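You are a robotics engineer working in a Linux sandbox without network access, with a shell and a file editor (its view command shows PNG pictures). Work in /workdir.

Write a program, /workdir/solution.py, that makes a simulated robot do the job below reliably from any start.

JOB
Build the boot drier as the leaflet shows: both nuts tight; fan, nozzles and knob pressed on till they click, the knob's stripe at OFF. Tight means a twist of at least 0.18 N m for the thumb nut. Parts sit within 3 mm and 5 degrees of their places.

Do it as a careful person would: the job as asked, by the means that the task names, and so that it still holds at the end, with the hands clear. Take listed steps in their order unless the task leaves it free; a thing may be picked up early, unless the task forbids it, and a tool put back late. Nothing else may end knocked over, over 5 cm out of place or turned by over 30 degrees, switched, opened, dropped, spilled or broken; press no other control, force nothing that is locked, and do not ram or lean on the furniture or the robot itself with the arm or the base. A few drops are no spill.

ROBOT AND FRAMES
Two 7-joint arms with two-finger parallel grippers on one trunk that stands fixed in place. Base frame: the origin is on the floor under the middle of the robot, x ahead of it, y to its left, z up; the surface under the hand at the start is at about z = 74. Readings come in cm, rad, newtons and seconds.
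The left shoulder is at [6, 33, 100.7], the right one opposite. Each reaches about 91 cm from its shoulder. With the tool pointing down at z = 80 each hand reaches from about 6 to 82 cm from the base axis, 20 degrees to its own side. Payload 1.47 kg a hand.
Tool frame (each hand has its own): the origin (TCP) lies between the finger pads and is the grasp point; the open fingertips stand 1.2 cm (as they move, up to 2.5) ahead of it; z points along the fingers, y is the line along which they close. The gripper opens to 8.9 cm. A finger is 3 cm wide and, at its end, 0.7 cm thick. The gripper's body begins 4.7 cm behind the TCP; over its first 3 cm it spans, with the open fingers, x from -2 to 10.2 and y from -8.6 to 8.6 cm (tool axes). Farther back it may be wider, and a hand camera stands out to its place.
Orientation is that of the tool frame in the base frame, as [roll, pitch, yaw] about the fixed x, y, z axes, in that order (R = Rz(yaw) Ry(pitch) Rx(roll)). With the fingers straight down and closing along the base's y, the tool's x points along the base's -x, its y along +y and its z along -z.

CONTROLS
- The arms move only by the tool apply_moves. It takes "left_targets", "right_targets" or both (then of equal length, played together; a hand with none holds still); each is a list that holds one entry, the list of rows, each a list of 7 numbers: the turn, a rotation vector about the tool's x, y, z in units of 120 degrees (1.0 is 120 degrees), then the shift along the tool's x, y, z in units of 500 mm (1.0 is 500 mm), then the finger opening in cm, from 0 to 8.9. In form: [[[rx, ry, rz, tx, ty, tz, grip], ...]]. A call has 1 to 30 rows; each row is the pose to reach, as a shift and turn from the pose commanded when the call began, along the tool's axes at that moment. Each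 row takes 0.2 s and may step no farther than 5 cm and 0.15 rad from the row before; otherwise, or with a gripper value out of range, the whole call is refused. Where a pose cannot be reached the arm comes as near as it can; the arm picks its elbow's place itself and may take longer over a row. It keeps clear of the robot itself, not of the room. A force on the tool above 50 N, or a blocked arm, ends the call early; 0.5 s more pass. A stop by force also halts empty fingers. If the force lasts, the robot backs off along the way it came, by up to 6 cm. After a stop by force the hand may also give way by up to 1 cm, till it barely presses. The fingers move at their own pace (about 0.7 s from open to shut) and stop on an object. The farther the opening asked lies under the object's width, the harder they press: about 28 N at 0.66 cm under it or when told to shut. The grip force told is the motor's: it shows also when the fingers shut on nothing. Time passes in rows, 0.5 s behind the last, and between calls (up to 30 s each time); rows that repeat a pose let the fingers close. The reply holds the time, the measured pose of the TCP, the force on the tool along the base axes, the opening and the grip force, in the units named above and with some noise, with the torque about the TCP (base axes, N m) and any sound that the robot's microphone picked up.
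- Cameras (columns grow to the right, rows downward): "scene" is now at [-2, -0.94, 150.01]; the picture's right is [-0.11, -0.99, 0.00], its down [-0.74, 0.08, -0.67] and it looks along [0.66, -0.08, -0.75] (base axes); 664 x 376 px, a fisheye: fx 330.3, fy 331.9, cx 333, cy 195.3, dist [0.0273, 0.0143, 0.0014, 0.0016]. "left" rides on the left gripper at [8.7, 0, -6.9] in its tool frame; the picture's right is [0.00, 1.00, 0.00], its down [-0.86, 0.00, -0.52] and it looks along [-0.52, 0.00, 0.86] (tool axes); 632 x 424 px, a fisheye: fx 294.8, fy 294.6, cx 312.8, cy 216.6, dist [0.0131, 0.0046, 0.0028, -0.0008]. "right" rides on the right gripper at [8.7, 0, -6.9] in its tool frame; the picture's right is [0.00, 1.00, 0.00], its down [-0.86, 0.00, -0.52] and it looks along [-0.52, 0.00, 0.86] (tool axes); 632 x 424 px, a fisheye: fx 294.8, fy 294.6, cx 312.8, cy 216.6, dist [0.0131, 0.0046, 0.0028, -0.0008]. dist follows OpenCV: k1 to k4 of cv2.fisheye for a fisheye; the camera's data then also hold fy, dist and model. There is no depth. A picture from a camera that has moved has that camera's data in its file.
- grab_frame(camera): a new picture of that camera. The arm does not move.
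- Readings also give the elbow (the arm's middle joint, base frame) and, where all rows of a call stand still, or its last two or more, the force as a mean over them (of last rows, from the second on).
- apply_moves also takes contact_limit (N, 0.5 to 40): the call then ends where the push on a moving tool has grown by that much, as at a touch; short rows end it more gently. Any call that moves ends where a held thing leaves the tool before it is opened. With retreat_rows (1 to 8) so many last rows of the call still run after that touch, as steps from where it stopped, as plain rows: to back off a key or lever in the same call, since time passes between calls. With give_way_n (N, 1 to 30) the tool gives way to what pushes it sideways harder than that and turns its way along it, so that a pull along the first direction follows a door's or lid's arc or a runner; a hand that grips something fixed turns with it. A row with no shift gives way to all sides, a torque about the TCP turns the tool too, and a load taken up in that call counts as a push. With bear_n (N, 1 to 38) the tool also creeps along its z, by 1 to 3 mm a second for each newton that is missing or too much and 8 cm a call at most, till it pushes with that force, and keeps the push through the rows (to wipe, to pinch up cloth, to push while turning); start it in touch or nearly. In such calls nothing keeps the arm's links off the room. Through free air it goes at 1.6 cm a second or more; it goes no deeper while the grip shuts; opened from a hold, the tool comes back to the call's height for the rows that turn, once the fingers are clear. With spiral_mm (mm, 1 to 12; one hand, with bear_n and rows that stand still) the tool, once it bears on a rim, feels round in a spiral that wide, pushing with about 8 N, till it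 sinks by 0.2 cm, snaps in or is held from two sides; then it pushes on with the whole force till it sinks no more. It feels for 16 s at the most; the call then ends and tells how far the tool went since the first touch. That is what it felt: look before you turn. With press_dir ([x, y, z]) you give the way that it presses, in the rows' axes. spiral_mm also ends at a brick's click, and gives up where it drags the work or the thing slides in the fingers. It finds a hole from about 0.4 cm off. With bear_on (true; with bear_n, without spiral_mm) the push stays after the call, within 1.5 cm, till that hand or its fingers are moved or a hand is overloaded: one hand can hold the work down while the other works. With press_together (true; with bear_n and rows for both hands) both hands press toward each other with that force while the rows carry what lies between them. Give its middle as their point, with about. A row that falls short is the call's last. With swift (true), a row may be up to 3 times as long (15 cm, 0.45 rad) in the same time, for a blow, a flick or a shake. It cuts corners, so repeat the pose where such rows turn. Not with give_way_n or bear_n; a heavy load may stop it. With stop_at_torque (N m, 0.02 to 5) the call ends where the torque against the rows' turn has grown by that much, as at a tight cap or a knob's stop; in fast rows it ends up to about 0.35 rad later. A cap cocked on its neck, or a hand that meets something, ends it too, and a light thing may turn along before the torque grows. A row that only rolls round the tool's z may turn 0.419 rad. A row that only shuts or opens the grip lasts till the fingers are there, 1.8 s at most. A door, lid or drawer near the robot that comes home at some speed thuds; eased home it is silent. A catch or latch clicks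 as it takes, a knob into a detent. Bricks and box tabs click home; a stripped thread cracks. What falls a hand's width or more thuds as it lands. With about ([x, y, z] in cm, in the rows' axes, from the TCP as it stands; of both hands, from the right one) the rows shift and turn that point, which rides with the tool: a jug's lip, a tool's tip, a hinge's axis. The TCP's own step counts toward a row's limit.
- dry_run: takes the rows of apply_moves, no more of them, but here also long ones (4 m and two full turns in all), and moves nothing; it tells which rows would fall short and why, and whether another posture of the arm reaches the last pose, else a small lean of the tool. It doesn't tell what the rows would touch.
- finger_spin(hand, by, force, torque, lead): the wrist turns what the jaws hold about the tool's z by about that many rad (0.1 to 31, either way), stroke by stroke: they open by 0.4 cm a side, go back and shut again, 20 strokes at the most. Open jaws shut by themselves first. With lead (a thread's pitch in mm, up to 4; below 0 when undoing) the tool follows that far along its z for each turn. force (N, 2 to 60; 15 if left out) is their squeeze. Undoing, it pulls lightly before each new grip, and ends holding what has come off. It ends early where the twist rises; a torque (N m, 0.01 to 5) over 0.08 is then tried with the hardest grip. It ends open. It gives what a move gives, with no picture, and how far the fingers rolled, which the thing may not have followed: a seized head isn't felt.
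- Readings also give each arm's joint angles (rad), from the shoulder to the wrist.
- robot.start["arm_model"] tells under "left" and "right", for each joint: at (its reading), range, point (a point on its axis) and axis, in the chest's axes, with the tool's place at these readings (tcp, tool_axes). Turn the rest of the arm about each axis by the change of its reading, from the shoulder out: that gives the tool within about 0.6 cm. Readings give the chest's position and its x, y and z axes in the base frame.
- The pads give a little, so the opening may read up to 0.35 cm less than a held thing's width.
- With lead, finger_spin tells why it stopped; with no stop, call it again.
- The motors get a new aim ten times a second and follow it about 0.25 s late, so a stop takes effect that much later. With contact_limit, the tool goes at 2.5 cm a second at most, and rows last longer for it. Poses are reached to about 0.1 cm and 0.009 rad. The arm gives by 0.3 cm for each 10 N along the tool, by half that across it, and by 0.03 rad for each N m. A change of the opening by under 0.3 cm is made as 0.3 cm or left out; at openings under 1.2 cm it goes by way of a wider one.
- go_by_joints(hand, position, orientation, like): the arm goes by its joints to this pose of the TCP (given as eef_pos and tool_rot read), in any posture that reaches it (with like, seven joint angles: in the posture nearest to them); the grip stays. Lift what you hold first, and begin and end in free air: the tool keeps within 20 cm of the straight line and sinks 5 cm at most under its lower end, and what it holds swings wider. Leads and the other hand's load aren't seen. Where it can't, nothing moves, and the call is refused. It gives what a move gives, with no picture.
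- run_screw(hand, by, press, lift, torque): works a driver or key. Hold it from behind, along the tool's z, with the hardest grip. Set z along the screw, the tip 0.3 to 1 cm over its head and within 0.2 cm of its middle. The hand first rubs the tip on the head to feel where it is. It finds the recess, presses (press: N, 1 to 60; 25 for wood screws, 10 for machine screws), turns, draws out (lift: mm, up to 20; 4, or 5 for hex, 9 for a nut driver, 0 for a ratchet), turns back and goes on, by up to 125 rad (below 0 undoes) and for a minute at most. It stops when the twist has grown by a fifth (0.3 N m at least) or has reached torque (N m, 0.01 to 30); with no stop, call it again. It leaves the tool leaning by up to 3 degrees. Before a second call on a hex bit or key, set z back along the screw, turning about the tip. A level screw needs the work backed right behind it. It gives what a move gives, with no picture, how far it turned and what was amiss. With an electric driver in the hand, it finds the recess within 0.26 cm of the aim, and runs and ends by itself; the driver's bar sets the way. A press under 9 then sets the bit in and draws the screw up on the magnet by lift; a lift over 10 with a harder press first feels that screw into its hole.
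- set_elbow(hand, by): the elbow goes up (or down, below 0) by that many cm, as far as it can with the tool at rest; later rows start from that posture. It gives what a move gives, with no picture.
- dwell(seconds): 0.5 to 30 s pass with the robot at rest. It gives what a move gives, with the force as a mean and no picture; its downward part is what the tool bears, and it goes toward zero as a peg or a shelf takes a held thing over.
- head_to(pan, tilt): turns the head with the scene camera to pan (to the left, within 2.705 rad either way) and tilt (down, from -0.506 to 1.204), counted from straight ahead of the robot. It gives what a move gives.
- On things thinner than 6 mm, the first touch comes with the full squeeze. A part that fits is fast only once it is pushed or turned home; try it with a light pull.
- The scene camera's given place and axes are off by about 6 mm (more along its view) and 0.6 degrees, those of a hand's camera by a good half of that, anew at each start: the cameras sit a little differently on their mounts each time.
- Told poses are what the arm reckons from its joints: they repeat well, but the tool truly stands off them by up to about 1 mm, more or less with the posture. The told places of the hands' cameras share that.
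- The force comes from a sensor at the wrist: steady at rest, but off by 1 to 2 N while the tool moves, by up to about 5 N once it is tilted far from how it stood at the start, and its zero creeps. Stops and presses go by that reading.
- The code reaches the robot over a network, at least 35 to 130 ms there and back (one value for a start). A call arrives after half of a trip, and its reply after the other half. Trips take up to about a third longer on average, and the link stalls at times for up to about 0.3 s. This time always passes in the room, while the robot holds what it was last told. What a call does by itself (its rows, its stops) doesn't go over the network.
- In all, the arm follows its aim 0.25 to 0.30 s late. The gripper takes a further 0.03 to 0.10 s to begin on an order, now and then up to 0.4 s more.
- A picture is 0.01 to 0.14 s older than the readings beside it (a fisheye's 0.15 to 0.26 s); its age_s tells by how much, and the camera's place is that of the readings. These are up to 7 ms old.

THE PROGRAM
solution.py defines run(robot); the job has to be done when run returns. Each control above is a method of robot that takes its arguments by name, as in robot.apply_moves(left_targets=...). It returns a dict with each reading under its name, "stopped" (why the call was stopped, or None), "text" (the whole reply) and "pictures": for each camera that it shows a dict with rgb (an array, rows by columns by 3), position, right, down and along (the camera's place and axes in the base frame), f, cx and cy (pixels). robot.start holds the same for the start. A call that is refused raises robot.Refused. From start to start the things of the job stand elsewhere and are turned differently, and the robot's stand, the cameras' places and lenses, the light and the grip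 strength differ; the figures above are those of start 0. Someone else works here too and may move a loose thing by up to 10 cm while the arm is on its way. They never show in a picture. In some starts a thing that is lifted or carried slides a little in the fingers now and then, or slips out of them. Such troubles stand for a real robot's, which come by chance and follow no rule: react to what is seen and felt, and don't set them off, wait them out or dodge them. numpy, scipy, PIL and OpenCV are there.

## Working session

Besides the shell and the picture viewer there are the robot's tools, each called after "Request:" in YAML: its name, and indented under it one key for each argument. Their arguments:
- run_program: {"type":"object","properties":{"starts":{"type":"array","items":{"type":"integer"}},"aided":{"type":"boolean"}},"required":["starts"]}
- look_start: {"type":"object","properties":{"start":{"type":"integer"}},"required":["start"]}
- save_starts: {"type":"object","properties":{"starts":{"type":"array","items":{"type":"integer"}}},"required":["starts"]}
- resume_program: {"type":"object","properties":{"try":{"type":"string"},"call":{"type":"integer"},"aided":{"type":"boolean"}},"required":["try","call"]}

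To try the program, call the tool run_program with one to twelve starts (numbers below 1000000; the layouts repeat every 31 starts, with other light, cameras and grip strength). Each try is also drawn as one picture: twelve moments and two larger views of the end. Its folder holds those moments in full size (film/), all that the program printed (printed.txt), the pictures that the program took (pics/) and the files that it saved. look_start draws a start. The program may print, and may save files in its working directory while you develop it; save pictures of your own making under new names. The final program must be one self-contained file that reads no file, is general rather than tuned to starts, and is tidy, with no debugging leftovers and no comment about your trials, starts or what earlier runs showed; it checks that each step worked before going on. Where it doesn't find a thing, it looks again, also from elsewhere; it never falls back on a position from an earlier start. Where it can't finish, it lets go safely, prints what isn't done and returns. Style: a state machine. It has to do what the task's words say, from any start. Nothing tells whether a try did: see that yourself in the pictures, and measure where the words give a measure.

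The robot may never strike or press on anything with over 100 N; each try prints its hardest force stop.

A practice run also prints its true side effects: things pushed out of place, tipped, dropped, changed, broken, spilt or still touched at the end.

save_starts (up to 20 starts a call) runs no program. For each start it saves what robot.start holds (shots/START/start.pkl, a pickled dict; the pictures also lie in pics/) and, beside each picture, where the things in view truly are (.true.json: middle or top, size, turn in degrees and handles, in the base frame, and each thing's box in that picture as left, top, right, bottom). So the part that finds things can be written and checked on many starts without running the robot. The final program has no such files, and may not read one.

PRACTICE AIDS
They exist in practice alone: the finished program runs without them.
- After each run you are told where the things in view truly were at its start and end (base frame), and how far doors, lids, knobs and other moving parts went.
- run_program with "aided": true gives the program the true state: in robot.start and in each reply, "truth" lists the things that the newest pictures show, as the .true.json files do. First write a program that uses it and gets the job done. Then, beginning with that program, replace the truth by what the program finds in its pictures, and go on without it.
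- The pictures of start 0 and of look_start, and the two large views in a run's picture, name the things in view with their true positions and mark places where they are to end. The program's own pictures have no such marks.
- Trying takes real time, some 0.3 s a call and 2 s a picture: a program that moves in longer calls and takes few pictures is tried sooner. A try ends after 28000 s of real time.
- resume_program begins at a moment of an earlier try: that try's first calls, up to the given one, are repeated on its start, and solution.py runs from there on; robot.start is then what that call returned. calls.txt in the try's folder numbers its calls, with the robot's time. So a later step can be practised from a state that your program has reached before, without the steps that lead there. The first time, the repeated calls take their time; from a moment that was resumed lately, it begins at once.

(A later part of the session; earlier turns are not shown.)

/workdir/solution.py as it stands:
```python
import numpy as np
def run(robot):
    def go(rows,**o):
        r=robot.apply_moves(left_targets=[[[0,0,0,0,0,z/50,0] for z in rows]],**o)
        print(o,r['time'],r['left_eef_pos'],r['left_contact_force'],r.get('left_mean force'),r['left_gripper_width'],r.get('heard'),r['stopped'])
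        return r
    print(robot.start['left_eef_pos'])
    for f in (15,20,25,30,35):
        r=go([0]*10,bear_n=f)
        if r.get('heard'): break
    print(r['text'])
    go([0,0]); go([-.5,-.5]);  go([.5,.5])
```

```bash
cd /workdir && cat src/50_kin* src/55_holds* src/60_site*
```

```text
# ---------------------------------------------------------------- the arms

class Kinematics:
    """Forward and inverse kinematics of one arm, for many poses at once."""

    def __init__(self, model, chest, chest_axes):
        C = np.array(chest_axes, float).T
        points = np.array(model["point"], float) @ C.T + chest
        axes = unit(np.array(model["axis"], float) @ C.T)
        tcp = C @ np.array(model["tcp"], float) + chest
        tool = Rotation.from_matrix(C @ np.array(model["tool_axes"], float).T).as_matrix()
        for j in range(6, -1, -1):
            R = turn(-model["at"][j] * axes[j])
            points[j + 1:] = (points[j + 1:] - points[j]) @ R.T + points[j]
            axes[j + 1:] = axes[j + 1:] @ R.T
            tcp, tool = R @ (tcp - points[j]) + points[j], R @ tool
        self.points, self.axes, self.tcp, self.tool = points, axes, tcp, tool
        self.cross = np.cross(np.eye(3)[None], axes[:, None])
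        self.low, self.high = np.array(model["range"], float).T

    def forward(self, q):
        """Tool position and axes, and each joint's point and axis, for q of shape (n, 7)."""
        R = np.broadcast_to(np.eye(3), (len(q), 3, 3))
        at, points, axes = np.broadcast_to(self.points[0], (len(q), 3)), [], []
        for j in range(7):
            points.append(at)
            axes.append(R @ self.axes[j])
            K = self.cross[j]
            R = R @ (np.eye(3) + np.sin(q[:, j, None, None]) * K + (1 - np.cos(q[:, j, None, None])) * (K @ K))
            at = at + R @ ((self.points[j + 1] if j < 6 else self.tcp) - self.points[j])
        return at, R @ self.tool, np.stack(points, 1), np.stack(axes, 1)

    def track(self, q, poses, steps, ease=0.0):
        """Joint angles near q for the poses, and whether each was reached; ease draws them away from their limits."""
        for k in range(steps + 1):
            at, axes_now, points, axes = self.forward(q)
            error = np.hstack([(poses.p - at) / 25, turn_vector(poses.R @ axes_now.transpose(0, 2, 1))])
            if k == steps:
                return q, np.abs(error).max(1) < 0.004
            J = np.concatenate([np.cross(axes, at[:, None] - points) / 25, axes], 2).transpose(0, 2, 1)
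            inverse = J.transpose(0, 2, 1) @ np.linalg.inv(J @ J.transpose(0, 2, 1) + 0.002 * np.eye(6))
            step = (inverse @ error[..., None])[..., 0]
            if ease and k < steps - 6:
                pull = 2 * (np.maximum(self.low + 0.5 - q, 0) - np.maximum(q - self.high + 0.5, 0))
                pull[:, 2] -= 0.6 * q[:, 2]
                step += ease * (pull - (inverse @ (J @ pull[..., None]))[..., 0])
            step *= np.minimum(1, 0.5 / (np.abs(step).max(1, keepdims=True) + 1e-9))
            q = np.clip(q + step, self.low + 0.05, self.high - 0.05)

    def solve(self, poses):
        """An elbow-up posture for each pose, and whether it reaches it."""
        out = poses.backed(20).p - self.points[0]
        q = np.tile([0, 0.35, 0, 1.5, 0, 1.3, 0.0], (len(poses), 1))
        ahead = self.forward(q[:1])[0][0] - self.points[0]
        q[:, 0] = self.axes[0][2] * (np.arctan2(out[:, 1], out[:, 0]) - np.arctan2(ahead[1], ahead[0]))
        _, now, _, axes = self.forward(q)
        x = (turn_onto(poses.z, now[:, :, 2]) @ poses.R)[:, :, 0]
        q[:, 6] = np.arctan2((np.cross(now[:, :, 0], x) * axes[:, 6]).sum(1), (now[:, :, 0] * x).sum(1))
        return self.track(np.clip(q, self.low + 0.1, self.high - 0.1), poses, 24, 0.6)

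    def strain(self, q):
        """What speaks against postures: joints near their limits, an elbow or a wrist that is nearly straight."""
        spare = np.minimum(q - self.low, self.high - q) - np.where(q > 0, (0, 0, 0, 0.25, 0, 0.5, 0), (0, 0, 0, 0, 0, 0.25, 0))
        strain = 8 * np.exp(-spare / 0.15).sum(1) + 4 * np.exp((0.62 - q[:, 3]) / 0.15) + np.exp(-np.abs(q[:, 5]) / 0.15)
        return np.where((spare.min(1) > 0.1) & (q[:, 3] > 0.62), strain + q ** 2 @ (0, 0, 1, 0, 0.05, 0, 0.03), np.inf)


# ---------------------------------------------------------------- ways to hold the parts

DOWN = turn([0, np.pi, 0])  # the tool's axes with the fingers straight down
PLAY = 1.2  # how much wider than a part the fingers open for it
NUT, NUT_GRIP = 2.54, 0.55 + tip_ahead(2.54)  # a nut's width, and the height of the TCP over a nut that is turned
BACK = 5.5  # how far the fingers stand back from a part before and after holding it


@functools.lru_cache(maxsize=None)
def gripper_balls(opening):
    """Balls (x, y, z, radius) that enclose fingers, body, camera and wrist with some margin."""
    finger = [(x, y, 0, 0.12) for x in np.linspace(-1.5, 1.5, 5) for y in (0, 0.76)]
    finger += [(x, 0.38 + 0.04 * k, -0.5 - 0.7 * k, 0.5 + 0.05 * k) for x in (-1.1, -0.4, 0.4, 1.1) for k in range(6)]
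    finger += [(x, 0.8, z, 1.15) for x in (-0.7, 0.7) for z in (-5, -6.5)]
    finger += [(0, 1.9, -5.1, 1.3), (0, 1.9, -6.6, 1.3), (0, 3.4, -6.6, 1.5), (0, 3.4, -7.8, 1.5)]
    finger = np.add(finger, (0, opening / 2, tip_ahead(opening), 0))
    body = [(0, y, -7, 3.3) for y in (-3.2, 0, 3.2)] + [(0, y, z, 4.8) for y in (-2, 2) for z in (-11, -14)]
    body += [(-4.6, 0, -10, 2.8), (6.3, 0, -10, 2.4), (9, 0, -8, 2.8)] + [(0, 0, z, 5.3) for z in (-19, -24, -29)]
    return np.vstack([finger, finger * (1, -1, 1, 1), body])


# The tool's pose in the part's frame, the part's width there and the opening of the fingers before and after.
Hold = collections.namedtuple("Hold", "cost tool width opening")


def pinches(cost, width, point, tilts, depth, frame=UPRIGHT):
    """Holds that close along the frame's y on a point that the tips pass by depth, tilted by so many degrees."""
    point = point * UP if np.isscalar(point) else point
    return [Hold(cost, Pose(point, frame @ turn([0, tilt, 0]) @ DOWN).backed(tip_ahead(width) - depth), width, width + PLAY)
            for tilt in np.radians(tilts)]


def plain_holds(kind):
    any_tilt, slight = range(-165, 181, 15), (0, -12, 12, -24, 24)
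    across, lengthwise, both_ways = turn(np.pi / 2 * UP), np.roll(np.eye(3), 1, axis=0), turn(np.outer(circle(2), UP))
    if kind == "nozzle":
        return (pinches(0, 3.6, 2.8, any_tilt, 1.2) + pinches(0.4, 3.6, 2.8, any_tilt, 0.7)
                + pinches(0.6, 3.6, 2.8, (-135, -60, -45, 45, 60, 135), 0.25)
                + [hold for way, depth in itertools.product(both_ways, (1.1, 0.6))
                   for hold in pinches(2 - depth, 4.8, 2.4, [0], depth, lengthwise @ way)])
    if kind in LENGTH:
        return (pinches(0, 2.78, LENGTH[kind] - 3, any_tilt, 1.5) + pinches(0.6, 2.78, LENGTH[kind] - 3, any_tilt, 0.4)
                + pinches(0.6, 2.78, LENGTH[kind] / 2 + 0.5, any_tilt, 0.8))
    if kind == "fan":
        return pinches(0, 1.78, 2.7, [0], 0.7) + pinches(0.6, 1.78, 3, slight[1:], 0.35) + pinches(3, 7.3, 1.2, any_tilt, 0.6)
    if kind == "nut":
        return pinches(0, NUT, 1.0, any_tilt, 0.45) + pinches(1.5, NUT, 1.0, any_tilt, 0.2)
    if kind == "knob":
        return [hold for way in turn(np.outer(circle(18), UP)) for hold in pinches(0, 2.68, 1.3, any_tilt, 0.4, way)]
    if kind == "filter":
        faces = [pinches(abs(y) / 3, 1.4, (0, y, 3.5), range(-60, 61, 15), 0.7, across) for y in (0, -3.5, 3.5)]
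        edges = [pinches(2 - 2 * bite + abs(tilt), 4.45, (0, y, 2.225), [np.degrees(tilt)],
                         (bite - 1.5 * abs(np.sin(tilt))) / np.cos(tilt), lengthwise)
                 for y, bite, tilt in itertools.product((-4.5, 4.5), (0.45, 0.2), np.radians(range(-45, 46, 15)))]
        return sum(faces + edges, [])
    if kind == "base":
        return [hold for side, way in itertools.product((-1, 1), both_ways) for hold in
                pinches(0, 0.4, (0, 7.3 * side, 4.9), slight, 0.6, way)
                + pinches(0.5, 0.4, (11.3 * side, -4, 4.9), slight, 0.6, across @ way)]
    handle = 1.6 + RIM * (kind in BASES)
    return [hold for way in both_ways for hold in pinches(0, 1.3, handle, [0], 0.8, way)
            + pinches(0.5, 1.3, handle, slight[1:], 0.35, way) + pinches(1.5, 4.2, handle, slight, 0.35, across @ way)]


@functools.lru_cache(maxsize=None)
def holds_of(kind, cramped=False):
    """The ways to hold a part; for a cramped place also those at the pads' sides and with the fingers barely open."""
    offsets = (0, -0.6, 0.6, -1.1, 1.1)[:5 if cramped else 3 if kind in ("nut", "knob") else 1]
    holds = [Hold(cost + 2 * abs(offset) + 2 * less, tool @ Pose((offset, 0, 0)), width, opening - less)
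             for cost, tool, width, opening in plain_holds(kind) for offset in offsets for less in (0, 0.6)[:1 + cramped]]
    return [hold for hold in holds if (SHAPES[kind].distance(hold.tool.out(gripper_balls(hold.opening)[:, :3]))
                                       > gripper_balls(hold.opening)[:, 3] - 0.1).all()]


def twins_of(kind):
    """The moves that leave a part as it was."""
    if kind == "filter":
        return Pose(SHAPES[kind].middle, turn(np.pi * np.eye(4, 3, -1))) @ Pose(-SHAPES[kind].middle)
    return level(0 * UP, circle(1 if kind in (*BASES, "knob") else 2 if kind == "cover" else 24))
# ---------------------------------------------------------------- the job and how far it has come

# places: where the parts sit on the base; entry: how far a part goes in from where it meets what takes it;
# push: the force that seats it; clicks: whether it snaps home; rest: how far above its place it is let go.
Step = collections.namedtuple("Step", "places entry push clicks rest", defaults=(False, 0.0))
LEAFLET = {
    "fan": Step([(0, 0, 1.8)], 0.9, 25, True),
    "filter": Step([(x, 0, 0.9) for x in SLOTS], 4.7, 8),
    "cover": Step([(0, 0, RIM)], 2.0, 8),
    "nut": Step([(*at, DECK) for at in STUDS], 0.85, 6, rest=0.7),
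    "knob": Step([(*TIMER, 3.95)], 1.1, 25, True),
    "long tube": Step([(*at, DECK) for at in BACK_SOCKETS], 2.5, 10),
    "short tube": Step([(*at, DECK) for at in FRONT_SOCKETS], 2.5, 10),
    "nozzle": Step([(*at, DECK + length - SPIGOT) for sockets, length in zip((BACK_SOCKETS, FRONT_SOCKETS), LENGTH.values())
                    for at in sockets], 1.3, 25, True),
}


class Seat(Thing):
    """A part at its place in the drier; it rides with the base. A nut fills its seat before it is done."""

    def __init__(self, kind, base, place):
        self.kind, self.shape, self.base, self.place = kind, SHAPES[kind], base, Pose(place)
        self.filled = self.done = False

    @property
    def pose(self):
        return self.base.pose @ self.place


class Site:
    """What is known of the table: its top, the boards, the base with its seats, and the loose parts."""

    def __init__(self):
        self.ground, self.boards, self.loose = Ground(np.ones(Ground.CELLS.shape[:2], bool)), [], []
        self.base = Thing("base", Pose())
        self.seats = [Seat(kind, self.base, place) for kind, step in LEAFLET.items() for place in step.places]

    def drier(self):
        """The base and what shows of the parts in it."""
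        hidden = ("fan", "filter", "cover") if self.base.kind == "covered base" else ()
        return [self.base] + [seat for seat in self.seats if seat.filled and seat.kind not in hidden]

    def things(self, *but):
        return [thing for thing in self.boards + self.drier() + self.loose if thing not in but]

    def next_seats(self):
        """The seats that the leaflet's next step has still to fill."""
        left = [seat for seat in self.seats if not seat.done]
        return [seat for seat in left if seat.kind == left[0].kind]

    def fill(self, seat):
        seat.filled, seat.done = True, seat.kind != "nut"
        if seat.kind == "cover":
            self.base.kind, self.base.shape = "covered base", SHAPES["covered base"]

    def take_stock(self, views):
        """Finds the base, the boards and the loose parts anew; tells whether the base was found."""
        search = Search(views)
        found = search.find(self.base.kind, 1, self.base if self.boards else None) or search.find(self.base.kind, 1)
        if not found:
            return False
        self.base.pose, self.loose = found[0].pose, []
        for seat in self.drier()[1:]:
            search.accept(seat)
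        for kind in [kind for kind in COLOURS if kind in LEAFLET]:
            wanted = sum(seat.kind == kind and not seat.filled for seat in self.seats)
            self.loose += search.find(kind, wanted) if wanted else []
            if kind == "cover":
                search.ignore_clutter()
                self.ground, self.boards = search.ground, search.find_boards()
        return True

    def find_again(self, part, views):
        """Updates a loose part's pose from close views; tells whether they show it."""
        search = Search(views, self.ground)
        for other in self.things(part):
            search.accept(other)
        found = search.find(part.kind, 1, part)
        part.pose = found[0].pose if found else part.pose
        return bool(found)

    def gap(self, thing, others):
        return min([other.distance(thing.skin).min() for other in others], default=np.inf)

    def room(self, points, things):
        """How far points are from the table, from what is unknown on it and from the things; exact up to 9 cm."""
        room = points[..., 2] - self.ground.read(self.ground.height, points)
        for thing in things:
            skin = thing.skin
            near = ((points > skin.min(0) - 9) & (points < skin.max(0) + (9, 9, 7))).all(-1)
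            room[near] = np.minimum(room[near], thing.distance(points[near]))
        return room

    def overhung(self, thing, but):
        """Whether a loose part lies in the way straight up from the thing."""
        path = thing.skin + np.multiply.outer((1.0, 3.0, 6.0), UP)[:, None]
        return any(other.distance(path).min() < -0.15 for other in self.loose if other is not but)

    def spots(self, part, n):
        """The part at free and level places, n for each way of resting, each with what speaks against the place."""
        ground, shape, found = self.ground, part.shape, []
        others = [thing for thing in self.things(part) if thing not in self.boards]
        cells = ground.CELLS[(ground.inland > 4) & ground.bare]
        cells = cells[(cells[:, 0] < 68) & (np.abs(cells[:, 1]) < 56)]
        outline = shape.points[CHANCE.choice(len(shape.points), 80)] - shape.middle
        for rest, risk in zip(RESTS[part.kind], (0, 2, 3)):
            places = CHANCE.choice(cells, 600)
            places[self.room(places + 0.5 * UP, self.boards) < 0, 2] = LEVELS[1]
            poses = Pose(places - ((shape.points - shape.middle) @ rest[2]).min() * UP,
                         level(0 * UP, CHANCE.uniform(0, 7, 600)).R @ rest)
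            foot = poses.out(outline + 1.2 * unit(outline))
            foot[..., 2] = places[:, 2:] + 0.3
            even = (np.abs(self.room(foot, self.boards) - 0.3) < 0.05) & (ground.read(ground.inland, foot) > 2)
            even = even.all(1) & (ground.read(ground.bare, foot).mean(1) > 0.8)
            room = np.min([other.distance(foot + 2 * UP).min(1) for other in others], 0)
            against = risk + 6 * np.exp(-room / 3) + np.linalg.norm(places - (48, 0.7 * part.middle[1], TABLE), axis=1) / 25
            against[~even | (room < 2)] = np.inf
            for k in np.argsort(against + CHANCE.uniform(0, 0.5, 600))[:n]:
                drop = CHANCE.choice((0, 0.6)) * (shape.radius < 2.5)
                if against[k] < np.inf:
                    found.append((part.at((poses[k] @ Pose(-shape.middle)).shifted(drop * UP)), against[k] + 2 * drop))
        return found
```

```bash
cd /workdir && cat src/65_plan* dev/build.py dev/hooks.py dev/hooks2.py dev/lg.sh dev/sub.py
```

```text
# ---------------------------------------------------------------- planning

CAMERA, SIGHT = np.array([8.7, 0, -6.9]), np.array([-0.517, 0, 0.856])  # a hand camera's place and line of sight
REGRASP = 5.0  # the cost of one more move of a part
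MARGINS = (2.0, 5.0, 9.0)  # the room that a move by joints leaves all round, at first and if it is refused

# The arm takes the part, seen as its twin at start, by the hold and brings it to the goal, which may be a seat.
Move = collections.namedtuple("Move", "arm part start goal seat hold")


def leaning_tool(yaw, pitch):
    """Tool axes with the camera on the side that yaw points to and the fingers swung toward it by pitch."""
    return level(0 * UP, yaw + np.pi).R @ DOWN @ turn([0, pitch, 0])


class Stand:
    """A part at a pose, with the cost and the best twin pose of each hold there for each arm."""

    def __init__(self, planner, part, thing, holds, against=0.0, seat=None):
        self.part, self.against, self.seat = part, against, seat
        pose, twins = thing.pose, twins_of(part.kind)
        if len(twins) > 4 and abs(pose.z[2]) < 0.99:
            pose = pose @ level(0 * UP, np.arctan2(pose.R[2, 1], pose.R[2, 0]))
        self.poses, things, costs = pose @ twins, planner.site.things(part), []
        for k in range(0, len(holds), 1500 // len(twins)):
            some = holds[k:k + 1500 // len(twins)]
            tools = (self.poses[None] @ joined([hold.tool for hold in some])[:, None]).flat()
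            balls = np.repeat([gripper_balls(hold.opening) for hold in some], len(twins), 0)
            costs.append(planner.rate(tools, balls, things, BACK, 7).reshape(len(HANDS), -1, len(twins)))
        costs = np.concatenate(costs, 1) + (np.inf if planner.site.overhung(thing, part) else 0)
        self.twin, self.cost = costs.argmin(2).ravel(), (costs.min(2) + [hold.cost / 2 for hold in holds]).ravel()


class Planner:
    """Chooses holds, moves, places to look from and ways through the air that the arms can reach and that hit nothing."""

    def __init__(self, arms, site):
        self.arms, self.site, self.shunned = arms, site, []

    def room(self, tools, balls, things):
        return self.site.room(tools.out(balls[..., :3]), things) - balls[..., 3]

    def limb_room(self, arm, postures, things):
        """The room of forearm and hand, also from the trunk and from the side where the other arm rests."""
        tcp, _, joints, _ = arm.kinematics.forward(postures)
        forearm = joints[:, 3:4] + np.array([[0.4], [0.7], [1.0]]) * (joints[:, 5:6] - joints[:, 3:4])
        limb = np.concatenate([forearm, tcp[:, None]], 1)
        own = np.minimum(np.hypot(limb[..., 0], limb[..., 1]) - 22, 26 + arm.side * limb[..., 1])
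        return np.minimum(self.site.room(forearm, things).min(1) - 7, own.min(1))

    def rate(self, tools, balls, things, back=0.0, lift=0.0):
        """The cost of tool poses for each arm, with the way back and the way up from them; endless if out of the question."""
        tilt = angle_between(tools.z, -UP)
        cost = np.where(tilt < 1.7, tilt + tilt ** 2 + 2 * np.maximum(-tools.R[:, 2, 0], 0), np.inf)
        for tool in self.shunned:
            cost += 4 * ((np.linalg.norm(tools.p - tool.p, axis=1) < 4) & ((tools.R * tool.R).sum((1, 2)) > 2.8))
        ways = [tools] + [tools.backed(back), tools.shifted(lift * UP)] * (back > 0)
        balls = np.broadcast_to(balls, (len(tools),) + balls.shape[-2:])
        for way, weight in zip(ways, (4, 1, 1)):
            some = cost < np.inf
            room = (self.room(way[some], balls[some], things) / (0.2 + 0.3 * balls[some, :, 3])).min(1, initial=9)
            cost[some] += np.where(room > 0, weight * np.exp(-np.abs(room)), np.inf)
        costs, some = np.tile(cost, (len(self.arms), 1)), cost < np.inf
        for arm, cost in zip(self.arms, costs) if some.any() else ():
            first, strain = arm.kinematics.solve(tools[some])[0], 0
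            for way in ways:
                postures, reached = arm.kinematics.track(first, way[some], 7 * (way is not tools))
                room = self.limb_room(arm, postures, things)
                here = arm.kinematics.strain(postures) + 3 * np.exp(-np.abs(room) / 3)
                strain = np.maximum(strain, np.where(reached & (room > 0), here, np.inf))
            cost[some] += strain
        return costs

    def first_move(self, holds, starts, spots, goals):
        """The cost of the best chain of up to three moves from a start by way of spots to a goal, and its first move."""
        ends = spots + goals
        table, against = np.array([end.cost for end in ends]), np.array([end.against for end in ends])
        onward = np.where(np.arange(len(ends)) < len(spots), np.inf, against)
        for _ in range(2):
            further = np.min(table + onward[:, None], 0)
            onward[:len(spots)] = (REGRASP + against + np.min(table + further, 1))[:len(spots)]
        total = np.array([start.cost for start in starts])[:, None] + table + onward[:, None]
        s, e, k = np.unravel_index(total.argmin(), total.shape)
        start, end, (hand, hold) = starts[s], ends[e], divmod(k, len(holds))
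        move = Move(self.arms[hand], start.part, start.poses[start.twin[k]], end.poses[end.twin[k]], end.seat, holds[hold])
        return total.min(), move if total.min() < np.inf else None

    def spots(self, part, holds, n):
        return [Stand(self, part, thing, holds, against) for thing, against in self.site.spots(part, n)]

    def build_in(self, parts, seats):
        """The next move that brings one of the parts to one of the seats, if need be by way of the table."""
        holds, above = holds_of(parts[0].kind), LEAFLET[parts[0].kind].rest * UP
        starts = [Stand(self, part, part, holds) for part in parts]
        nearest = min(parts, key=lambda part: self.site.gap(part, seats))
        goals = [Stand(self, nearest, seat.at(seat.pose.shifted(above)), holds, seat=seat) for seat in seats]
        cost, move = self.first_move(holds, starts, [], goals)
        easiest, spots = min(starts, key=lambda start: start.cost.min()), []
        for n, good_enough in ((5, 11), (12, 30)):
            if cost > good_enough and easiest.cost.min() < np.inf and min(goal.cost.min() for goal in goals) < np.inf:
                spots += self.spots(easiest.part, holds, n)
                cost, move = min((cost, move), self.first_move(holds, [easiest], spots, goals), key=lambda m: m[0])
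        return move

    def set_aside(self, part):
        """A move that takes the part to a free place, upright if it can be."""
        holds = holds_of(part.kind, cramped=True)
        cost = Stand(self, part, part, holds).cost.reshape(len(HANDS), -1).min(0)
        holds = [holds[k] for k in np.argsort(cost)[:80] if cost[k] < np.inf]
        spots = holds and self.spots(part, holds, 6)
        return self.first_move(holds, [Stand(self, part, part, holds)], [], spots)[1] if spots else None

    def put_down(self, move, load):
        """The move changed so that it ends on the table, for the part as it now lies in the hand."""
        holds = [move.hold._replace(tool=load.pose.inverse())]
        spots, hand = self.spots(move.part, holds, 25), self.arms.index(move.arm)
        best = min(spots, key=lambda spot: spot.cost[hand] + spot.against, default=None)
        goal = best.poses[best.twin[hand]] if best and best.cost[hand] < np.inf else move.start
        return move._replace(goal=goal, seat=None)

    def spin(self, nut, things):
        """The cost, arm and tool pose for running down a nut: from straight above and with room all round."""
        tools = level(nut.p + NUT_GRIP * UP, circle(12)) @ Pose(R=DOWN)
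        costs = self.rate(tools, gripper_balls(NUT + PLAY), things, 3, 3)
        hand, k = np.unravel_index(costs.argmin(), costs.shape)
        free = self.room(tools, gripper_balls(NUT + PLAY), things).min() > -0.3
        return costs.min() if free else np.inf, self.arms[hand], tools[k]

    def nuts_cost(self, base):
        return max(self.spin(base @ Pose((*at, DECK + LEAFLET["nut"].rest)), [])[0] for at in STUDS)

    def slide(self):
        """The shortest slide of the base that brings both studs within easy reach, if they aren't."""
        base, holds, options = self.site.base, holds_of(self.site.base.kind), []
        if self.nuts_cost(base.pose) < 3:
            return None
        others = self.site.things(*self.site.drier())
        for way, length in itertools.product(np.radians(np.arange(135, 226, 15)), (2, 3, 4, 4.6, 6, 8)):
            there = base.at(base.pose.shifted(length * np.array([np.cos(way), np.sin(way), 0])))
            if self.site.room(there.skin + 0.7 * UP, others).min() > 0.5:
                options.append((self.nuts_cost(there.pose) + length / 3 + 3 * (length > 5), there))
        cost, there = min(options, key=lambda option: option[0], default=(np.inf, None))
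        if cost < self.nuts_cost(base.pose):
            return self.first_move(holds, [Stand(self, base, base, holds)], [], [Stand(self, base, there, holds)])[1]
        return None

    def lookouts(self, arm, turn_number):
        """Tool poses from which the arm's camera sees its half of the table; others on each of three turns."""
        shift, pitch = (((0, 0), 0.44), ((-7, 9), 0.44), ((-2, -2), 0.2))[turn_number % 3]
        eyes = np.add([(45, 3), (68, 3), (70, 24), (45, 24), (68, 46), (45, 46)], shift)
        R = leaning_tool(0.6 * arm.side * np.arctan2(eyes[:, 1] - 33, eyes[:, 0] - 6), pitch)
        tools = Pose(np.c_[eyes * (1, arm.side), np.full(len(eyes), TABLE + 43)] - R @ CAMERA, R)
        return tools[arm.kinematics.solve(tools)[1]]

    def viewpoints(self, thing):
        """An arm, and two tool poses from which its camera sees the thing close up from different sides."""
        others, near = self.site.things(thing), 19 + 0.8 * thing.shape.radius
        R = np.concatenate([leaning_tool(circle(12), pitch) for pitch in (-0.2, 0.15, 0.5)] * 2)
        distance = np.repeat([near, near + 9], len(R) // 2)
        eyes = thing.middle - distance[:, None] * (R @ SIGHT)
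        tools, points = Pose(eyes - R @ CAMERA, R), CHANCE.choice(thing.skin, 30)
        hidden = [np.any([other.hides(points + 0.3 * UP, eye) for other in others], 0).mean() for eye in eyes]
        costs = self.rate(tools, gripper_balls(WIDE), self.site.things(), 2, 2) + 8 * np.array(hidden) + distance / 8
        costs += [[0.5 * arm.resting] for arm in self.arms]
        apart = angle_between((R @ SIGHT)[:, None], R @ SIGHT)
        twist = np.linalg.norm(R[:, None] - R, axis=(2, 3))
        pairs = costs[:, :, None] + costs[:, None] + 8 * np.maximum(0.9 - apart, 0) + 0.4 * twist
        hand, first, second = np.unravel_index(pairs.argmin(), pairs.shape)
        return self.arms[hand], tools[[first, second]]

    def exits(self, arm, tool, posture, balls, things, margin):
        """Poses in free air that straight moves lead to from a tool pose, each with its distance and its posture."""
        inward, lengths, found = unit((arm.kinematics.points[0] - tool.p) * (1 - UP)), np.r_[0:9:2, 11:30:4], []
        for way in (UP, UP + 0.7 * inward):
            steps = tool.shifted(np.outer(lengths, way))
            postures, reached = arm.kinematics.track(np.tile(posture, (len(steps), 1)), steps, 15)
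            room = np.minimum(self.room(steps, balls, things).min(1), self.limb_room(arm, postures, things) + 2 * margin)
            easy = reached & (arm.kinematics.strain(postures) < np.inf) & (room > min(room[0], 0) - 0.2)
            passable = np.logical_and.accumulate(easy | (lengths == 0))
            found += [(lengths[k] * np.linalg.norm(way), steps[k], postures[k])
                      for k in np.flatnonzero(passable & (room > margin)) if k or way is UP]
        return found

    def stops(self, arm, first, last, balls, things):
        """The postures at which a move by joints pauses so as to keep near to straight lines; None if it isn't free."""
        n = 12 * (1 + int(np.max(np.abs(last - first) * (70, 70, 50, 50, 30, 30, 14)) / 30))
        postures = np.linspace(first, last, n + 1)
        tools = Pose(*arm.kinematics.forward(postures)[:2])
        if self.limb_room(arm, postures, things).min() < -3 or self.room(tools, balls, things).min() < MARGINS[0] - 0.5:
            return None
        for pieces in (1, 2, 3, 4):
            marks = np.arange(0, n + 1, n // pieces)
            chords = np.transpose([np.interp(np.arange(n + 1), marks, column) for column in tools.p[marks].T])
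            if np.linalg.norm(tools.p - chords, axis=1).max() < 15 and (tools.p - chords)[:, 2].min() > -4:
                break
        return [(tools[k], postures[k]) for k in marks[1:-1]]

    def way(self, arm, goal, margin):
        """The shortest free way to a tool pose: a pose to move straight to, then poses and postures to go to by joints."""
        balls, things = gripper_balls(round(arm.opening, 1)), self.site.things(arm.part)
        if arm.load:
            skin = arm.load.pose.out(CHANCE.choice(arm.load.shape.points, 120))
            balls = np.vstack([balls, np.c_[skin, np.full(len(skin), 0.3)]])
        starts = self.exits(arm, arm.pose, arm.joints, balls, things, margin)
        ends = self.exits(arm, goal, arm.kinematics.solve(goal.flat())[0][0], balls, things, margin)
        pairs = sorted(itertools.product(starts, ends), key=lambda pair: pair[0][0] + 1.5 * pair[1][0])
        for (_, leave, first), (_, enter, last) in pairs:
            stops = self.stops(arm, first, last, balls, things)
            if stops is not None:
                return leave, stops + [(enter, last)]
        rest = arm.kinematics.solve(arm.rest.flat())[0][0]
        for (_, leave, first), (_, enter, last) in pairs[::-10]:
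            there, on = self.stops(arm, first, rest, balls, things), self.stops(arm, rest, last, balls, things)
            if there is not None and on is not None:
                return leave, there + [(arm.rest, rest)] + on + [(enter, last)]
        self.shunned.append(goal)
        raise Snag(f"the {arm.hand} arm finds no free way")
"""build.py final | dev [stop-expr] [resume.pk]"""
import glob,sys,base64,os,re
src='\n\n\n'.join(open(f).read().strip('\n') for f in sorted(glob.glob('/workdir/src/*.py')))+'\n'
if sys.argv[1]=='dev':
    stop=sys.argv[2] if len(sys.argv)>2 and sys.argv[2] else 'False'; res=None; call=0
    if len(sys.argv)>3:
        m=re.match(r's(\d+)_(\w+)\.pk',os.path.basename(sys.argv[3])); call=int(m[1]); res=(m[2],base64.b64encode(open(sys.argv[3],'rb').read()).decode())
    src='import os\nos.environ["OMP_NUM_THREADS"]=os.environ["OPENBLAS_NUM_THREADS"]="1"\n'+src+f"\n\nSTOP=lambda job,name:{stop}\nCALL0={call}\nRESUME={res!r}\nHOOKS2={open('/workdir/dev/hooks2.py').read()!r}\n"+open('/workdir/dev/hooks.py').read()
open('/workdir/solution.py','w').write(src); compile(src,'solution.py','exec'); print(len(src.split('\n')),'lines')
# ---- dev hooks
import pickle, time, resource, io, traceback, base64, zlib
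np.set_printoptions(precision=2, suppress=True, linewidth=200)
LOGF = None; T0=time.time()
def log(*a): print(*a, file=LOGF, flush=True)
NAMES={'boot drier base':'base','charcoal filter':'filter','drier cover':'cover','short air tube':'short tube','long air tube':'long tube','fan wheel':'fan','thumb nut':'nut','air nozzle':'nozzle','timer knob':'knob'}
class Spy:
    def __init__(s, robot): s.r=robot; s.n=globals().get('CALL0',0); s.start=robot.start; s.Refused=robot.Refused; s.t=0; s.truth=None
    def __getattr__(s, name):
        f=getattr(s.r, name)
        def call(**k):
            try: r=f(**k)
            except s.Refused as e:
                log('      REFUSED', name, {a:b for a,b in k.items() if 'targets' not in a}, e); raise
            s.n+=1; s.t=r.get('time', s.t)
            if name=='grab_frame':
                s.truth=r.get('truth'); r['pictures'][k['camera']]['call']=s.n; return r
            h=k.get('hand') or ('left' if 'left_targets' in k else 'right')
            extra={a:b for a,b in r.items() if a in('heard',) or 'since the first' in a}
            opts={a:b for a,b in k.items() if a not in('left_targets','right_targets','hand','position','orientation','like','press_dir')}
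            short='short' in r['text'] or 'reach' in r['text']
            log(f"      #{s.n} {s.t:.0f}s {name[:5]} {h[0]} {opts or ''} p{np.array(r[h+'_eef_pos'])} F{np.array(r[h+'_contact_force'])} w{r[h+'_gripper_width']}", extra or '', r['stopped'] or '',
                [l for l in r['text'].split('\n') if 'short' in l or 'reach' in l or 'rolled' in l or 'slid' in l] or '')
            r.pop('truth',None)
            return r
        return call
class P(pickle.Pickler):
    def persistent_id(s,o):
        if isinstance(o,Spy): return ('robot',0)
        if isinstance(o,Shape):
            for k,v in SHAPES.items():
                if v is o: return ('shape',k)
        if isinstance(o,type) and globals().get(o.__name__) is o: return ('class',o.__name__)
class U(pickle.Unpickler):
    def persistent_load(s,p): return SPY if p[0]=='robot' else SHAPES[p[1]] if p[0]=='shape' else globals()[p[1]]
def dump(name,o):
    b=io.BytesIO(); P(b).dump(o); open(name,'wb').write(zlib.compress(b.getvalue()))
def undump(b): return U(io.BytesIO(zlib.decompress(b))).load()
def deg(v): return np.degrees(v)
def told(thing):
    s=f"{thing.kind} {thing.middle} tilt {deg(angle_between(thing.pose.z,UP)):.1f} yaw {deg(thing.pose.yaw):.1f}"
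    kind=thing.kind.replace('covered ','')
    T=[t for t in SPY.truth or [] if NAMES.get(t['name'])==kind]
    if T:
        c=thing.pose.out((0,-2.5,0)) if kind=='base' else thing.middle
        t=min(T,key=lambda t:np.linalg.norm(np.array(t['centre'])-c)); e=c-np.array(t['centre'])
        s+=f" | err {e[:2] if kind=='base' else e} true tilt {t['tilt']} yaw {t['yaw']}"
    return s
_shot=Arm.shot
def shot(s):
    r=_shot(s); dump(f'v{SPY.n:04d}.pk',dict(pic={k:v for k,v in r[0].items() if k!='rgb'},tool=r[1],opening=r[2],hand=s.hand,camera=s.camera,truth=SPY.truth,load=s.load)); return r
Arm.shot=shot
SUP=[]; _fit=fit
def fit(*a,**k):
    r=_fit(*a,**k); SUP.append(round(r,2)); return r
def wrap(cls,name,after,before=None):
    f=getattr(cls,name)
    def g(s,*a,**k):
        SUP.clear(); t=time.process_time(); b=before(s,*a) if before else None
        try: r=f(s,*a,**k)
        except Snag as e: log('   ',name,'SNAG',e,SUP[-5:]); raise
        log('   ',name,f'[{time.process_time()-t:.1f}s]',after(s,r,b,*a)); return r
    g.__name__=name; setattr(cls,name,g)
def dmove(m):
    if m is None: return 'NONE'
    a,b=[deg(angle_between((p@m.hold.tool).z,-UP)) for p in(m.start,m.goal)]
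    return f"{m.part.kind} {m.arm.hand} tool tilt {a:.0f}/{b:.0f} from {m.start.p} to {m.goal.p} {'SEAT' if m.seat else 'spot tilt %.0f'%deg(angle_between(m.goal.z,UP))} width {m.hold.width} open {m.hold.opening:.1f} holdcost {m.hold.cost:.1f} hold p {m.hold.tool.p}"
wrap(Site,'take_stock',lambda s,r,b,v:f'{r}\n'+'\n'.join('        '+told(t) for t in [s.base]+s.loose))
wrap(Site,'find_again',lambda s,r,b,p,v:f'{r} moved {p.middle-b} '+told(p),lambda s,p,v:p.middle)
for n in('build_in','set_aside','slide','put_down'): wrap(Planner,n,lambda s,r,b,*a:dmove(r))
exec(HOOKS2)
_run=run
def run(robot):
    global LOGF,SPY,Job
    LOGF=open('log.txt','w'); SPY=Spy(robot); t0=time.time(); J=Job
    def wrap_state(name):
        f=getattr(J,name)
        def g(s):
            if name!='choose': log(f'== {name} #{SPY.n} {SPY.t:.0f}s cpu {time.process_time():.0f} wall {time.time()-t0:.0f}')
            for arm in s.arms: arm.reply={k:v for k,v in arm.reply.items() if k not in('pictures','truth')}
            dump(f's{SPY.n:04d}_{name}.pk',s)
            if STOP(s,name): raise StopIteration
            try: return f(s)
            except Snag as e: log('!! SNAG',e); raise
        g.__name__=name; setattr(J,name,g)
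    for name in STATES: wrap_state(name)
    if RESUME:
        job=undump(base64.b64decode(RESUME[1]))
        for arm in job.arms: arm.reply=robot.start
        first=getattr(job,RESUME[0]); choose=job.choose
        def once(): del job.choose; return first()
        job.choose=once; Job=lambda robot:job
    try: _run(SPY)
    except StopIteration: pass
    except Exception: log(traceback.format_exc()); print(traceback.format_exc()[-700:])
    print(f'sim {SPY.t:.0f}s calls {SPY.n} cpu {time.process_time():.0f} wall {time.time()-t0:.0f} rss {resource.getrusage(0).ru_maxrss/1024:.0f}MB')
STATES='choose survey inspect pick carry insert set_down release verify tighten recover finish'.split()
wrap(Job,'confirm',lambda s,r,b,v,t,o:f'{r} sup {SUP} moved {t.middle-b} '+told(t),lambda s,v,t,o:t.middle)
def dload(s,r,b,v):
    d=s.arm.load.pose.R@b.pose.R.T
    return f'sup {SUP[0]} best {max(SUP)} shift {s.arm.load.middle-b.middle} turn {deg(turn_vector(d))} '+told(r)
wrap(Job,'refit_load',dload,lambda s,v:s.arm.load.at(s.arm.load.pose))
wrap(Job,'refit_seat',lambda s,r,b,*a:f'sup {SUP} goal {r.p} moved {r.p-s.goal.p}')
wrap(Job,'seen_height',lambda s,r,b,seat,*a:f'{r:.2f} sup {SUP} '+told(seat))
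wrap(Job,'height',lambda s,r,b:f'{r:.2f}')
#!/bin/bash
# lg.sh run [from-call] [lines]
f=$(ls -d /workdir/runs/$1*|head -1)/log.txt
awk -v c=${2:-0} '/^==/{n=$3; sub("#","",n); if(n+0>=c) on=1} on' $f | grep -v "go_by [lr]  p" | grep -v "^        [a-z]" | grep -v " apply [lr]  p" | sed -e "s/; the commanded pose.*//; s/stopped in row \([0-9]*\) (.* hand): the force on the tool changed by as much as was asked/TOUCH\1/; s/'contact_limit': /cl/; s/the [a-z]* tool went since the first touch/went/; s/ cpu .*//; s/ true tilt/ T/; s/stopped in row . (.* hand): //; s/  */ /g" | cut -c1-230 | head -${3:-100}
def sub(f,*pairs):
    f='/workdir/'+f; s=open(f).read()
    for a,b in zip(pairs[::2],pairs[1::2]):
        assert s.count(a)==1,(f,a,s.count(a))
        s=s.replace(a,b)
    open(f,'w').write(s)
```

```bash
cd /workdir && ls runs | tail -12; cat solution.py; for r in $(ls -d runs/* | tail -3); do echo $r; ls $r; cut -c1-420 $r/printed.txt | head -30; done
```

```text
012_start56
012_start57
012_start58
012_start59
012_start60
013_start5
013_start9
014_start12
014_start17
014_start5
014_start9
015_start12
import numpy as np
def run(robot):
    def go(rows,**o):
        r=robot.apply_moves(left_targets=[[[0,0,0,0,0,z/50,0] for z in rows]],**o)
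        print(o,r['time'],r['left_eef_pos'],r['left_contact_force'],r.get('left_mean force'),r['left_gripper_width'],r.get('heard'),r['stopped'])
        return r
    print(robot.start['left_eef_pos'])
    for f in (15,20,25,30,35):
        r=go([0]*10,bear_n=f)
        if r.get('heard'): break
    print(r['text'])
    go([0,0]); go([-.5,-.5]);  go([.5,.5])
runs/014_start5
calls.txt
film
film.png
log.txt
pics
printed.txt
s0000_choose.pk
s0000_survey.pk
s0026_choose.pk
s0026_inspect.pk
s0031_choose.pk
s0031_pick.pk
s0039_carry.pk
s0046_insert.pk
s0048_release.pk
s0050_verify.pk
s0051_choose.pk
s0051_inspect.pk
s0056_choose.pk
s0056_inspect.pk
s0060_choose.pk
s0060_pick.pk
s0066_carry.pk
s0073_insert.pk
s0074_release.pk
s0076_verify.pk
s0077_choose.pk
s0077_inspect.pk
s0082_choose.pk
s0082_pick.pk
s0088_carry.pk
s0094_insert.pk
s0095_release.pk
s0097_verify.pk
s0098_choose.pk
s0098_inspect.pk
s0103_choose.pk
s0103_pick.pk
s0109_carry.pk
s0115_insert.pk
s0116_release.pk
s0118_verify.pk
s0119_choose.pk
s0119_pick.pk
s0124_carry.pk
s0130_insert.pk
s0131_release.pk
s0133_verify.pk
s0134_choose.pk
s0134_inspect.pk
s0139_choose.pk
s0139_pick.pk
s0145_carry.pk
s0148_recover.pk
s0149_carry.pk
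s0153_set_down.pk
s0154_release.pk
s0156_choose.pk
s0156_survey.pk
s0182_choose.pk
s0182_inspect.pk
s0187_choose.pk
s0187_pick.pk
s0193_carry.pk
s0196_recover.pk
s0197_carry.pk
s0201_set_down.pk
s0202_release.pk
s0204_choose.pk
s0204_survey.pk
s0230_choose.pk
s0230_inspect.pk
s0235_choose.pk
s0235_pick.pk
s0241_carry.pk
s0244_recover.pk
s0245_carry.pk
s0249_set_down.pk
s0250_release.pk
s0252_choose.pk
s0252_survey.pk
s0278_choose.pk
s0278_inspect.pk
s0283_choose.pk
s0283_pick.pk
s0289_carry.pk
s0292_recover.pk
s0293_carry.pk
solution.py
v0003.pk
v0005.pk
v0007.pk
v0009.pk
v0011.pk
v0013.pk
v0016.pk
v0018.pk
v0020.pk
v0022.pk
v0024.pk
v0026.pk
v0029.pk
v0031.pk
v0036.pk
v0043.pk
v0045.pk
v0051.pk
v0054.pk
v0056.pk
v0058.pk
v0060.pk
v0063.pk
v0070.pk
v0072.pk
v0077.pk
v0080.pk
v0082.pk
v0085.pk
v0091.pk
v0093.pk
v0098.pk
v0101.pk
v0103.pk
v0106.pk
v0112.pk
v0114.pk
v0119.pk
v0121.pk
v0127.pk
v0129.pk
v0134.pk
v0137.pk
v0139.pk
v0142.pk
v0148.pk
v0152.pk
v0159.pk
v0161.pk
v0163.pk
v0165.pk
v0167.pk
v0169.pk
v0172.pk
v0174.pk
v0176.pk
v0178.pk
v0180.pk
v0182.pk
v0185.pk
v0187.pk
v0190.pk
v0196.pk
v0200.pk
v0207.pk
v0209.pk
v0211.pk
v0213.pk
v0215.pk
v0217.pk
v0220.pk
v0222.pk
v0224.pk
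v0226.pk
v0228.pk
v0230.pk
v0233.pk
v0235.pk
v0238.pk
v0244.pk
v0248.pk
v0255.pk
v0257.pk
v0259.pk
v0261.pk
v0263.pk
v0265.pk
v0268.pk
v0270.pk
v0272.pk
v0274.pk
v0276.pk
v0278.pk
v0281.pk
v0283.pk
v0286.pk
v0292.pk
Snag in carry: the base isn't where it was
Snag in carry: the base isn't where it was
Snag in carry: the base isn't where it was
Snag in carry: the base isn't where it was
sim 623s calls 293 cpu 269 wall 1514 rss 210MB
runs/014_start9
calls.txt
film
film.png
log.txt
pics
printed.txt
s0000_choose.pk
s0000_survey.pk
s0026_choose.pk
s0026_inspect.pk
s0031_choose.pk
s0031_pick.pk
s0037_carry.pk
s0044_insert.pk
s0046_release.pk
s0048_verify.pk
s0049_choose.pk
s0049_inspect.pk
s0054_choose.pk
s0054_inspect.pk
s0058_choose.pk
s0058_pick.pk
s0064_carry.pk
s0071_insert.pk
s0073_release.pk
s0075_recover.pk
s0076_choose.pk
s0076_survey.pk
s0102_choose.pk
s0102_inspect.pk
s0107_choose.pk
s0107_inspect.pk
s0111_choose.pk
s0111_pick.pk
s0117_carry.pk
s0123_insert.pk
s0124_release.pk
s0126_verify.pk
s0127_choose.pk
s0127_inspect.pk
s0132_choose.pk
s0132_pick.pk
s0138_carry.pk
s0144_insert.pk
s0145_release.pk
s0147_verify.pk
s0148_choose.pk
s0148_inspect.pk
s0153_choose.pk
s0153_pick.pk
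s0159_carry.pk
s0165_insert.pk
s0166_release.pk
s0168_verify.pk
s0169_choose.pk
s0169_inspect.pk
s0174_choose.pk
s0174_pick.pk
s0180_carry.pk
s0186_insert.pk
s0187_release.pk
s0189_verify.pk
s0190_choose.pk
s0190_inspect.pk
s0195_choose.pk
s0195_pick.pk
s0201_carry.pk
s0207_insert.pk
s0209_release.pk
s0211_recover.pk
s0212_choose.pk
s0212_survey.pk
s0238_choose.pk
s0238_inspect.pk
s0243_choose.pk
s0243_inspect.pk
s0247_choose.pk
s0247_pick.pk
s0253_carry.pk
s0259_insert.pk
s0260_release.pk
s0262_verify.pk
s0263_choose.pk
s0263_inspect.pk
s0268_choose.pk
s0268_pick.pk
s0274_carry.pk
s0280_insert.pk
s0281_release.pk
s0283_verify.pk
s0284_choose.pk
s0284_inspect.pk
s0289_choose.pk
s0289_pick.pk
s0295_carry.pk
s0301_insert.pk
s0302_release.pk
s0304_verify.pk
s0305_choose.pk
s0305_inspect.pk
s0310_choose.pk
s0310_pick.pk
s0316_carry.pk
s0322_insert.pk
s0323_release.pk
s0325_verify.pk
s0326_choose.pk
s0326_inspect.pk
s0331_choose.pk
s0331_pick.pk
s0337_carry.pk
s0343_insert.pk
s0344_release.pk
s0346_verify.pk
s0347_choose.pk
s0347_inspect.pk
s0352_choose.pk
s0352_pick.pk
s0358_carry.pk
s0364_insert.pk
s0365_release.pk
s0367_verify.pk
s0368_choose.pk
s0368_inspect.pk
s0373_choose.pk
s0373_pick.pk
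s0379_carry.pk
s0385_insert.pk
s0386_release.pk
s0388_verify.pk
s0389_choose.pk
s0389_inspect.pk
s0394_choose.pk
s0394_pick.pk
s0400_carry.pk
s0406_insert.pk
s0407_release.pk
s0409_verify.pk
s0410_choose.pk
s0410_inspect.pk
s0415_choose.pk
s0415_pick.pk
s0421_carry.pk
s0427_insert.pk
s0428_release.pk
s0430_verify.pk
s0431_choose.pk
s0431_inspect.pk
s0436_choose.pk
s0436_pick.pk
s0442_carry.pk
s0448_insert.pk
s0449_release.pk
s0451_verify.pk
s0452_choose.pk
s0452_inspect.pk
s0457_choose.pk
s0457_pick.pk
s0463_carry.pk
s0469_insert.pk
s0471_release.pk
s0473_recover.pk
s0474_choose.pk
s0474_survey.pk
s0500_choose.pk
s0500_inspect.pk
s0504_choose.pk
s0504_inspect.pk
s0509_choose.pk
s0509_pick.pk
s0515_carry.pk
s0521_insert.pk
s0522_release.pk
s0524_verify.pk
s0525_choose.pk
s0525_inspect.pk
s0530_choose.pk
s0530_pick.pk
s0536_carry.pk
s0542_insert.pk
s0543_release.pk
s0545_verify.pk
s0546_choose.pk
s0546_inspect.pk
s0551_choose.pk
s0551_pick.pk
s0557_carry.pk
s0563_insert.pk
s0564_release.pk
s0566_verify.pk
s0567_choose.pk
s0567_inspect.pk
s0572_choose.pk
s0572_pick.pk
s0578_carry.pk
s0584_insert.pk
s0585_release.pk
s0587_verify.pk
s0588_choose.pk
s0588_inspect.pk
s0593_choose.pk
s0593_pick.pk
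s0599_carry.pk
s0605_insert.pk
s0606_release.pk
s0608_verify.pk
s0609_choose.pk
s0609_inspect.pk
s0614_choose.pk
s0614_pick.pk
s0620_carry.pk
s0626_insert.pk
s0627_release.pk
s0629_verify.pk
s0630_choose.pk
s0630_inspect.pk
s0635_choose.pk
s0635_pick.pk
s0641_carry.pk
s0647_insert.pk
s0648_release.pk
s0650_verify.pk
s0651_choose.pk
s0651_inspect.pk
s0656_choose.pk
s0656_pick.pk
s0662_carry.pk
solution.py
v0003.pk
v0005.pk
v0007.pk
v0009.pk
v0011.pk
v0013.pk
v0016.pk
v0018.pk
v0020.pk
v0022.pk
v0024.pk
v0026.pk
v0029.pk
v0031.pk
v0034.pk
v0041.pk
v0043.pk
v0049.pk
v0052.pk
v0054.pk
v0056.pk
v0058.pk
v0061.pk
v0068.pk
v0070.pk
v0079.pk
v0081.pk
v0083.pk
v0085.pk
v0087.pk
v0089.pk
v0092.pk
v0094.pk
v0096.pk
v0098.pk
v0100.pk
v0102.pk
v0105.pk
v0107.pk
v0109.pk
v0111.pk
v0114.pk
v0120.pk
v0122.pk
v0127.pk
v0130.pk
v0132.pk
v0135.pk
v0141.pk
v0143.pk
v0148.pk
v0151.pk
v0153.pk
v0156.pk
v0162.pk
v0164.pk
v0169.pk
v0172.pk
v0174.pk
v0177.pk
v0183.pk
v0185.pk
v0190.pk
v0193.pk
v0195.pk
v0198.pk
v0204.pk
v0206.pk
v0215.pk
v0217.pk
v0219.pk
v0221.pk
v0223.pk
v0225.pk
v0228.pk
v0230.pk
v0232.pk
v0234.pk
v0236.pk
v0238.pk
v0241.pk
v0243.pk
v0245.pk
v0247.pk
v0250.pk
v0256.pk
v0258.pk
v0263.pk
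v0266.pk
v0268.pk
v0271.pk
v0277.pk
v0279.pk
v0284.pk
v0287.pk
v0289.pk
v0292.pk
v0298.pk
v0300.pk
v0305.pk
v0308.pk
v0310.pk
v0313.pk
v0319.pk
v0321.pk
v0326.pk
v0329.pk
v0331.pk
v0334.pk
v0340.pk
v0342.pk
v0347.pk
v0350.pk
v0352.pk
v0355.pk
v0361.pk
v0363.pk
v0368.pk
v0371.pk
v0373.pk
v0376.pk
v0382.pk
v0384.pk
v0389.pk
v0392.pk
v0394.pk
v0397.pk
v0403.pk
v0405.pk
v0410.pk
v0413.pk
v0415.pk
v0418.pk
v0424.pk
v0426.pk
v0431.pk
v0434.pk
v0436.pk
v0439.pk
v0445.pk
v0447.pk
v0452.pk
v0455.pk
v0457.pk
v0460.pk
v0466.pk
v0468.pk
v0477.pk
v0479.pk
v0481.pk
v0483.pk
v0485.pk
v0487.pk
v0490.pk
v0492.pk
v0494.pk
v0496.pk
v0498.pk
v0500.pk
v0502.pk
v0504.pk
v0507.pk
v0509.pk
v0512.pk
v0518.pk
v0520.pk
v0525.pk
v0528.pk
v0530.pk
v0533.pk
v0539.pk
v0541.pk
v0546.pk
v0549.pk
v0551.pk
v0554.pk
v0560.pk
v0562.pk
v0567.pk
v0570.pk
v0572.pk
v0575.pk
v0581.pk
v0583.pk
v0588.pk
v0591.pk
v0593.pk
v0596.pk
v0602.pk
v0604.pk
v0609.pk
v0612.pk
v0614.pk
v0617.pk
v0623.pk
v0625.pk
v0630.pk
v0633.pk
v0635.pk
v0638.pk
v0644.pk
v0646.pk
v0651.pk
v0654.pk
v0656.pk
v0659.pk
Snag in release: the left arm fell short
Snag in release: the left arm fell short
Snag in release: the left arm fell short
sim 1248s calls 662 cpu 448 wall 3002 rss 210MB
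runs/015_start12
calls.txt
film
film.png
printed.txt
solution.py
[51.85, 6.15, 80.37]
{'bear_n': 15} 105.0 [51.87, 6.14, 80.35] [-6.1, 3.9, 13.7] [-6.03, 3.92, 13.76] 1.71 None None
{'bear_n': 20} 107.7 [51.87, 6.13, 80.34] [-8.3, 5.3, 19.3] [-8.44, 5.34, 19.08] 1.71 None None
{'bear_n': 25} 110.4 [51.88, 6.09, 80.19] [-12.8, 7.4, 25.6] [-11.34, 6.72, 23.92] 1.71 snap None
time: 110.4
left_eef_pos: [51.88, 6.09, 80.19]
left_tool_rot: [3.141, -0.017, -0.796]
left_contact_force: [-12.8, 7.4, 25.6]
left_mean force: [-11.34, 6.72, 23.92]
left_moment: [0.13, 0.34, 0.01]
left_gripper_width: 1.71
left_grasp_force: 27.8
left_joint angles: [0.517, 0.422, 0.012, 1.998, -0.002, 0.705, -0.267]
left_elbow: [20.58, 24.7, 125.31]
right_eef_pos: [37.95, -45.95, 110.07]
right_tool_rot: [3.138, -0.002, -0.003]
right_contact_force: [-0.1, 0.5, 0.6]
right_mean force: [-0.19, 0.54, 0.54]
right_moment: [-0.07, -0.03, -0.02]
right_gripper_width: 8.87
right_grasp_force: 0.0
right_joint angles: [-0.36, -0.443, -0.017, 2.086, -0.01, 1.497, -0.372]
right_elbow: [-1.29, -30.29, 129.38]
left joints allow a turn about the tool's z of: [3.491, -4.014]
chest position: [-0.07, 0.01, 100.69]
chest axes: [[1.0, 0.0, 0.0007], [0.0, 1.0, -0.0001], [-0.0007, 0.0001, 1.0]]
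head pan, tilt: [0.045, 1.049]
heard: snap
{} 111.5 [51.88, 6.09, 80.19] [-12.5, 7.2, 25.3] [-12.77, 7.21, 25.46] 1.71 None None
{} 112.5 [51.88, 6.09, 80.19] [-6.8, 4.4, 15.8] None 1.71 None None
```

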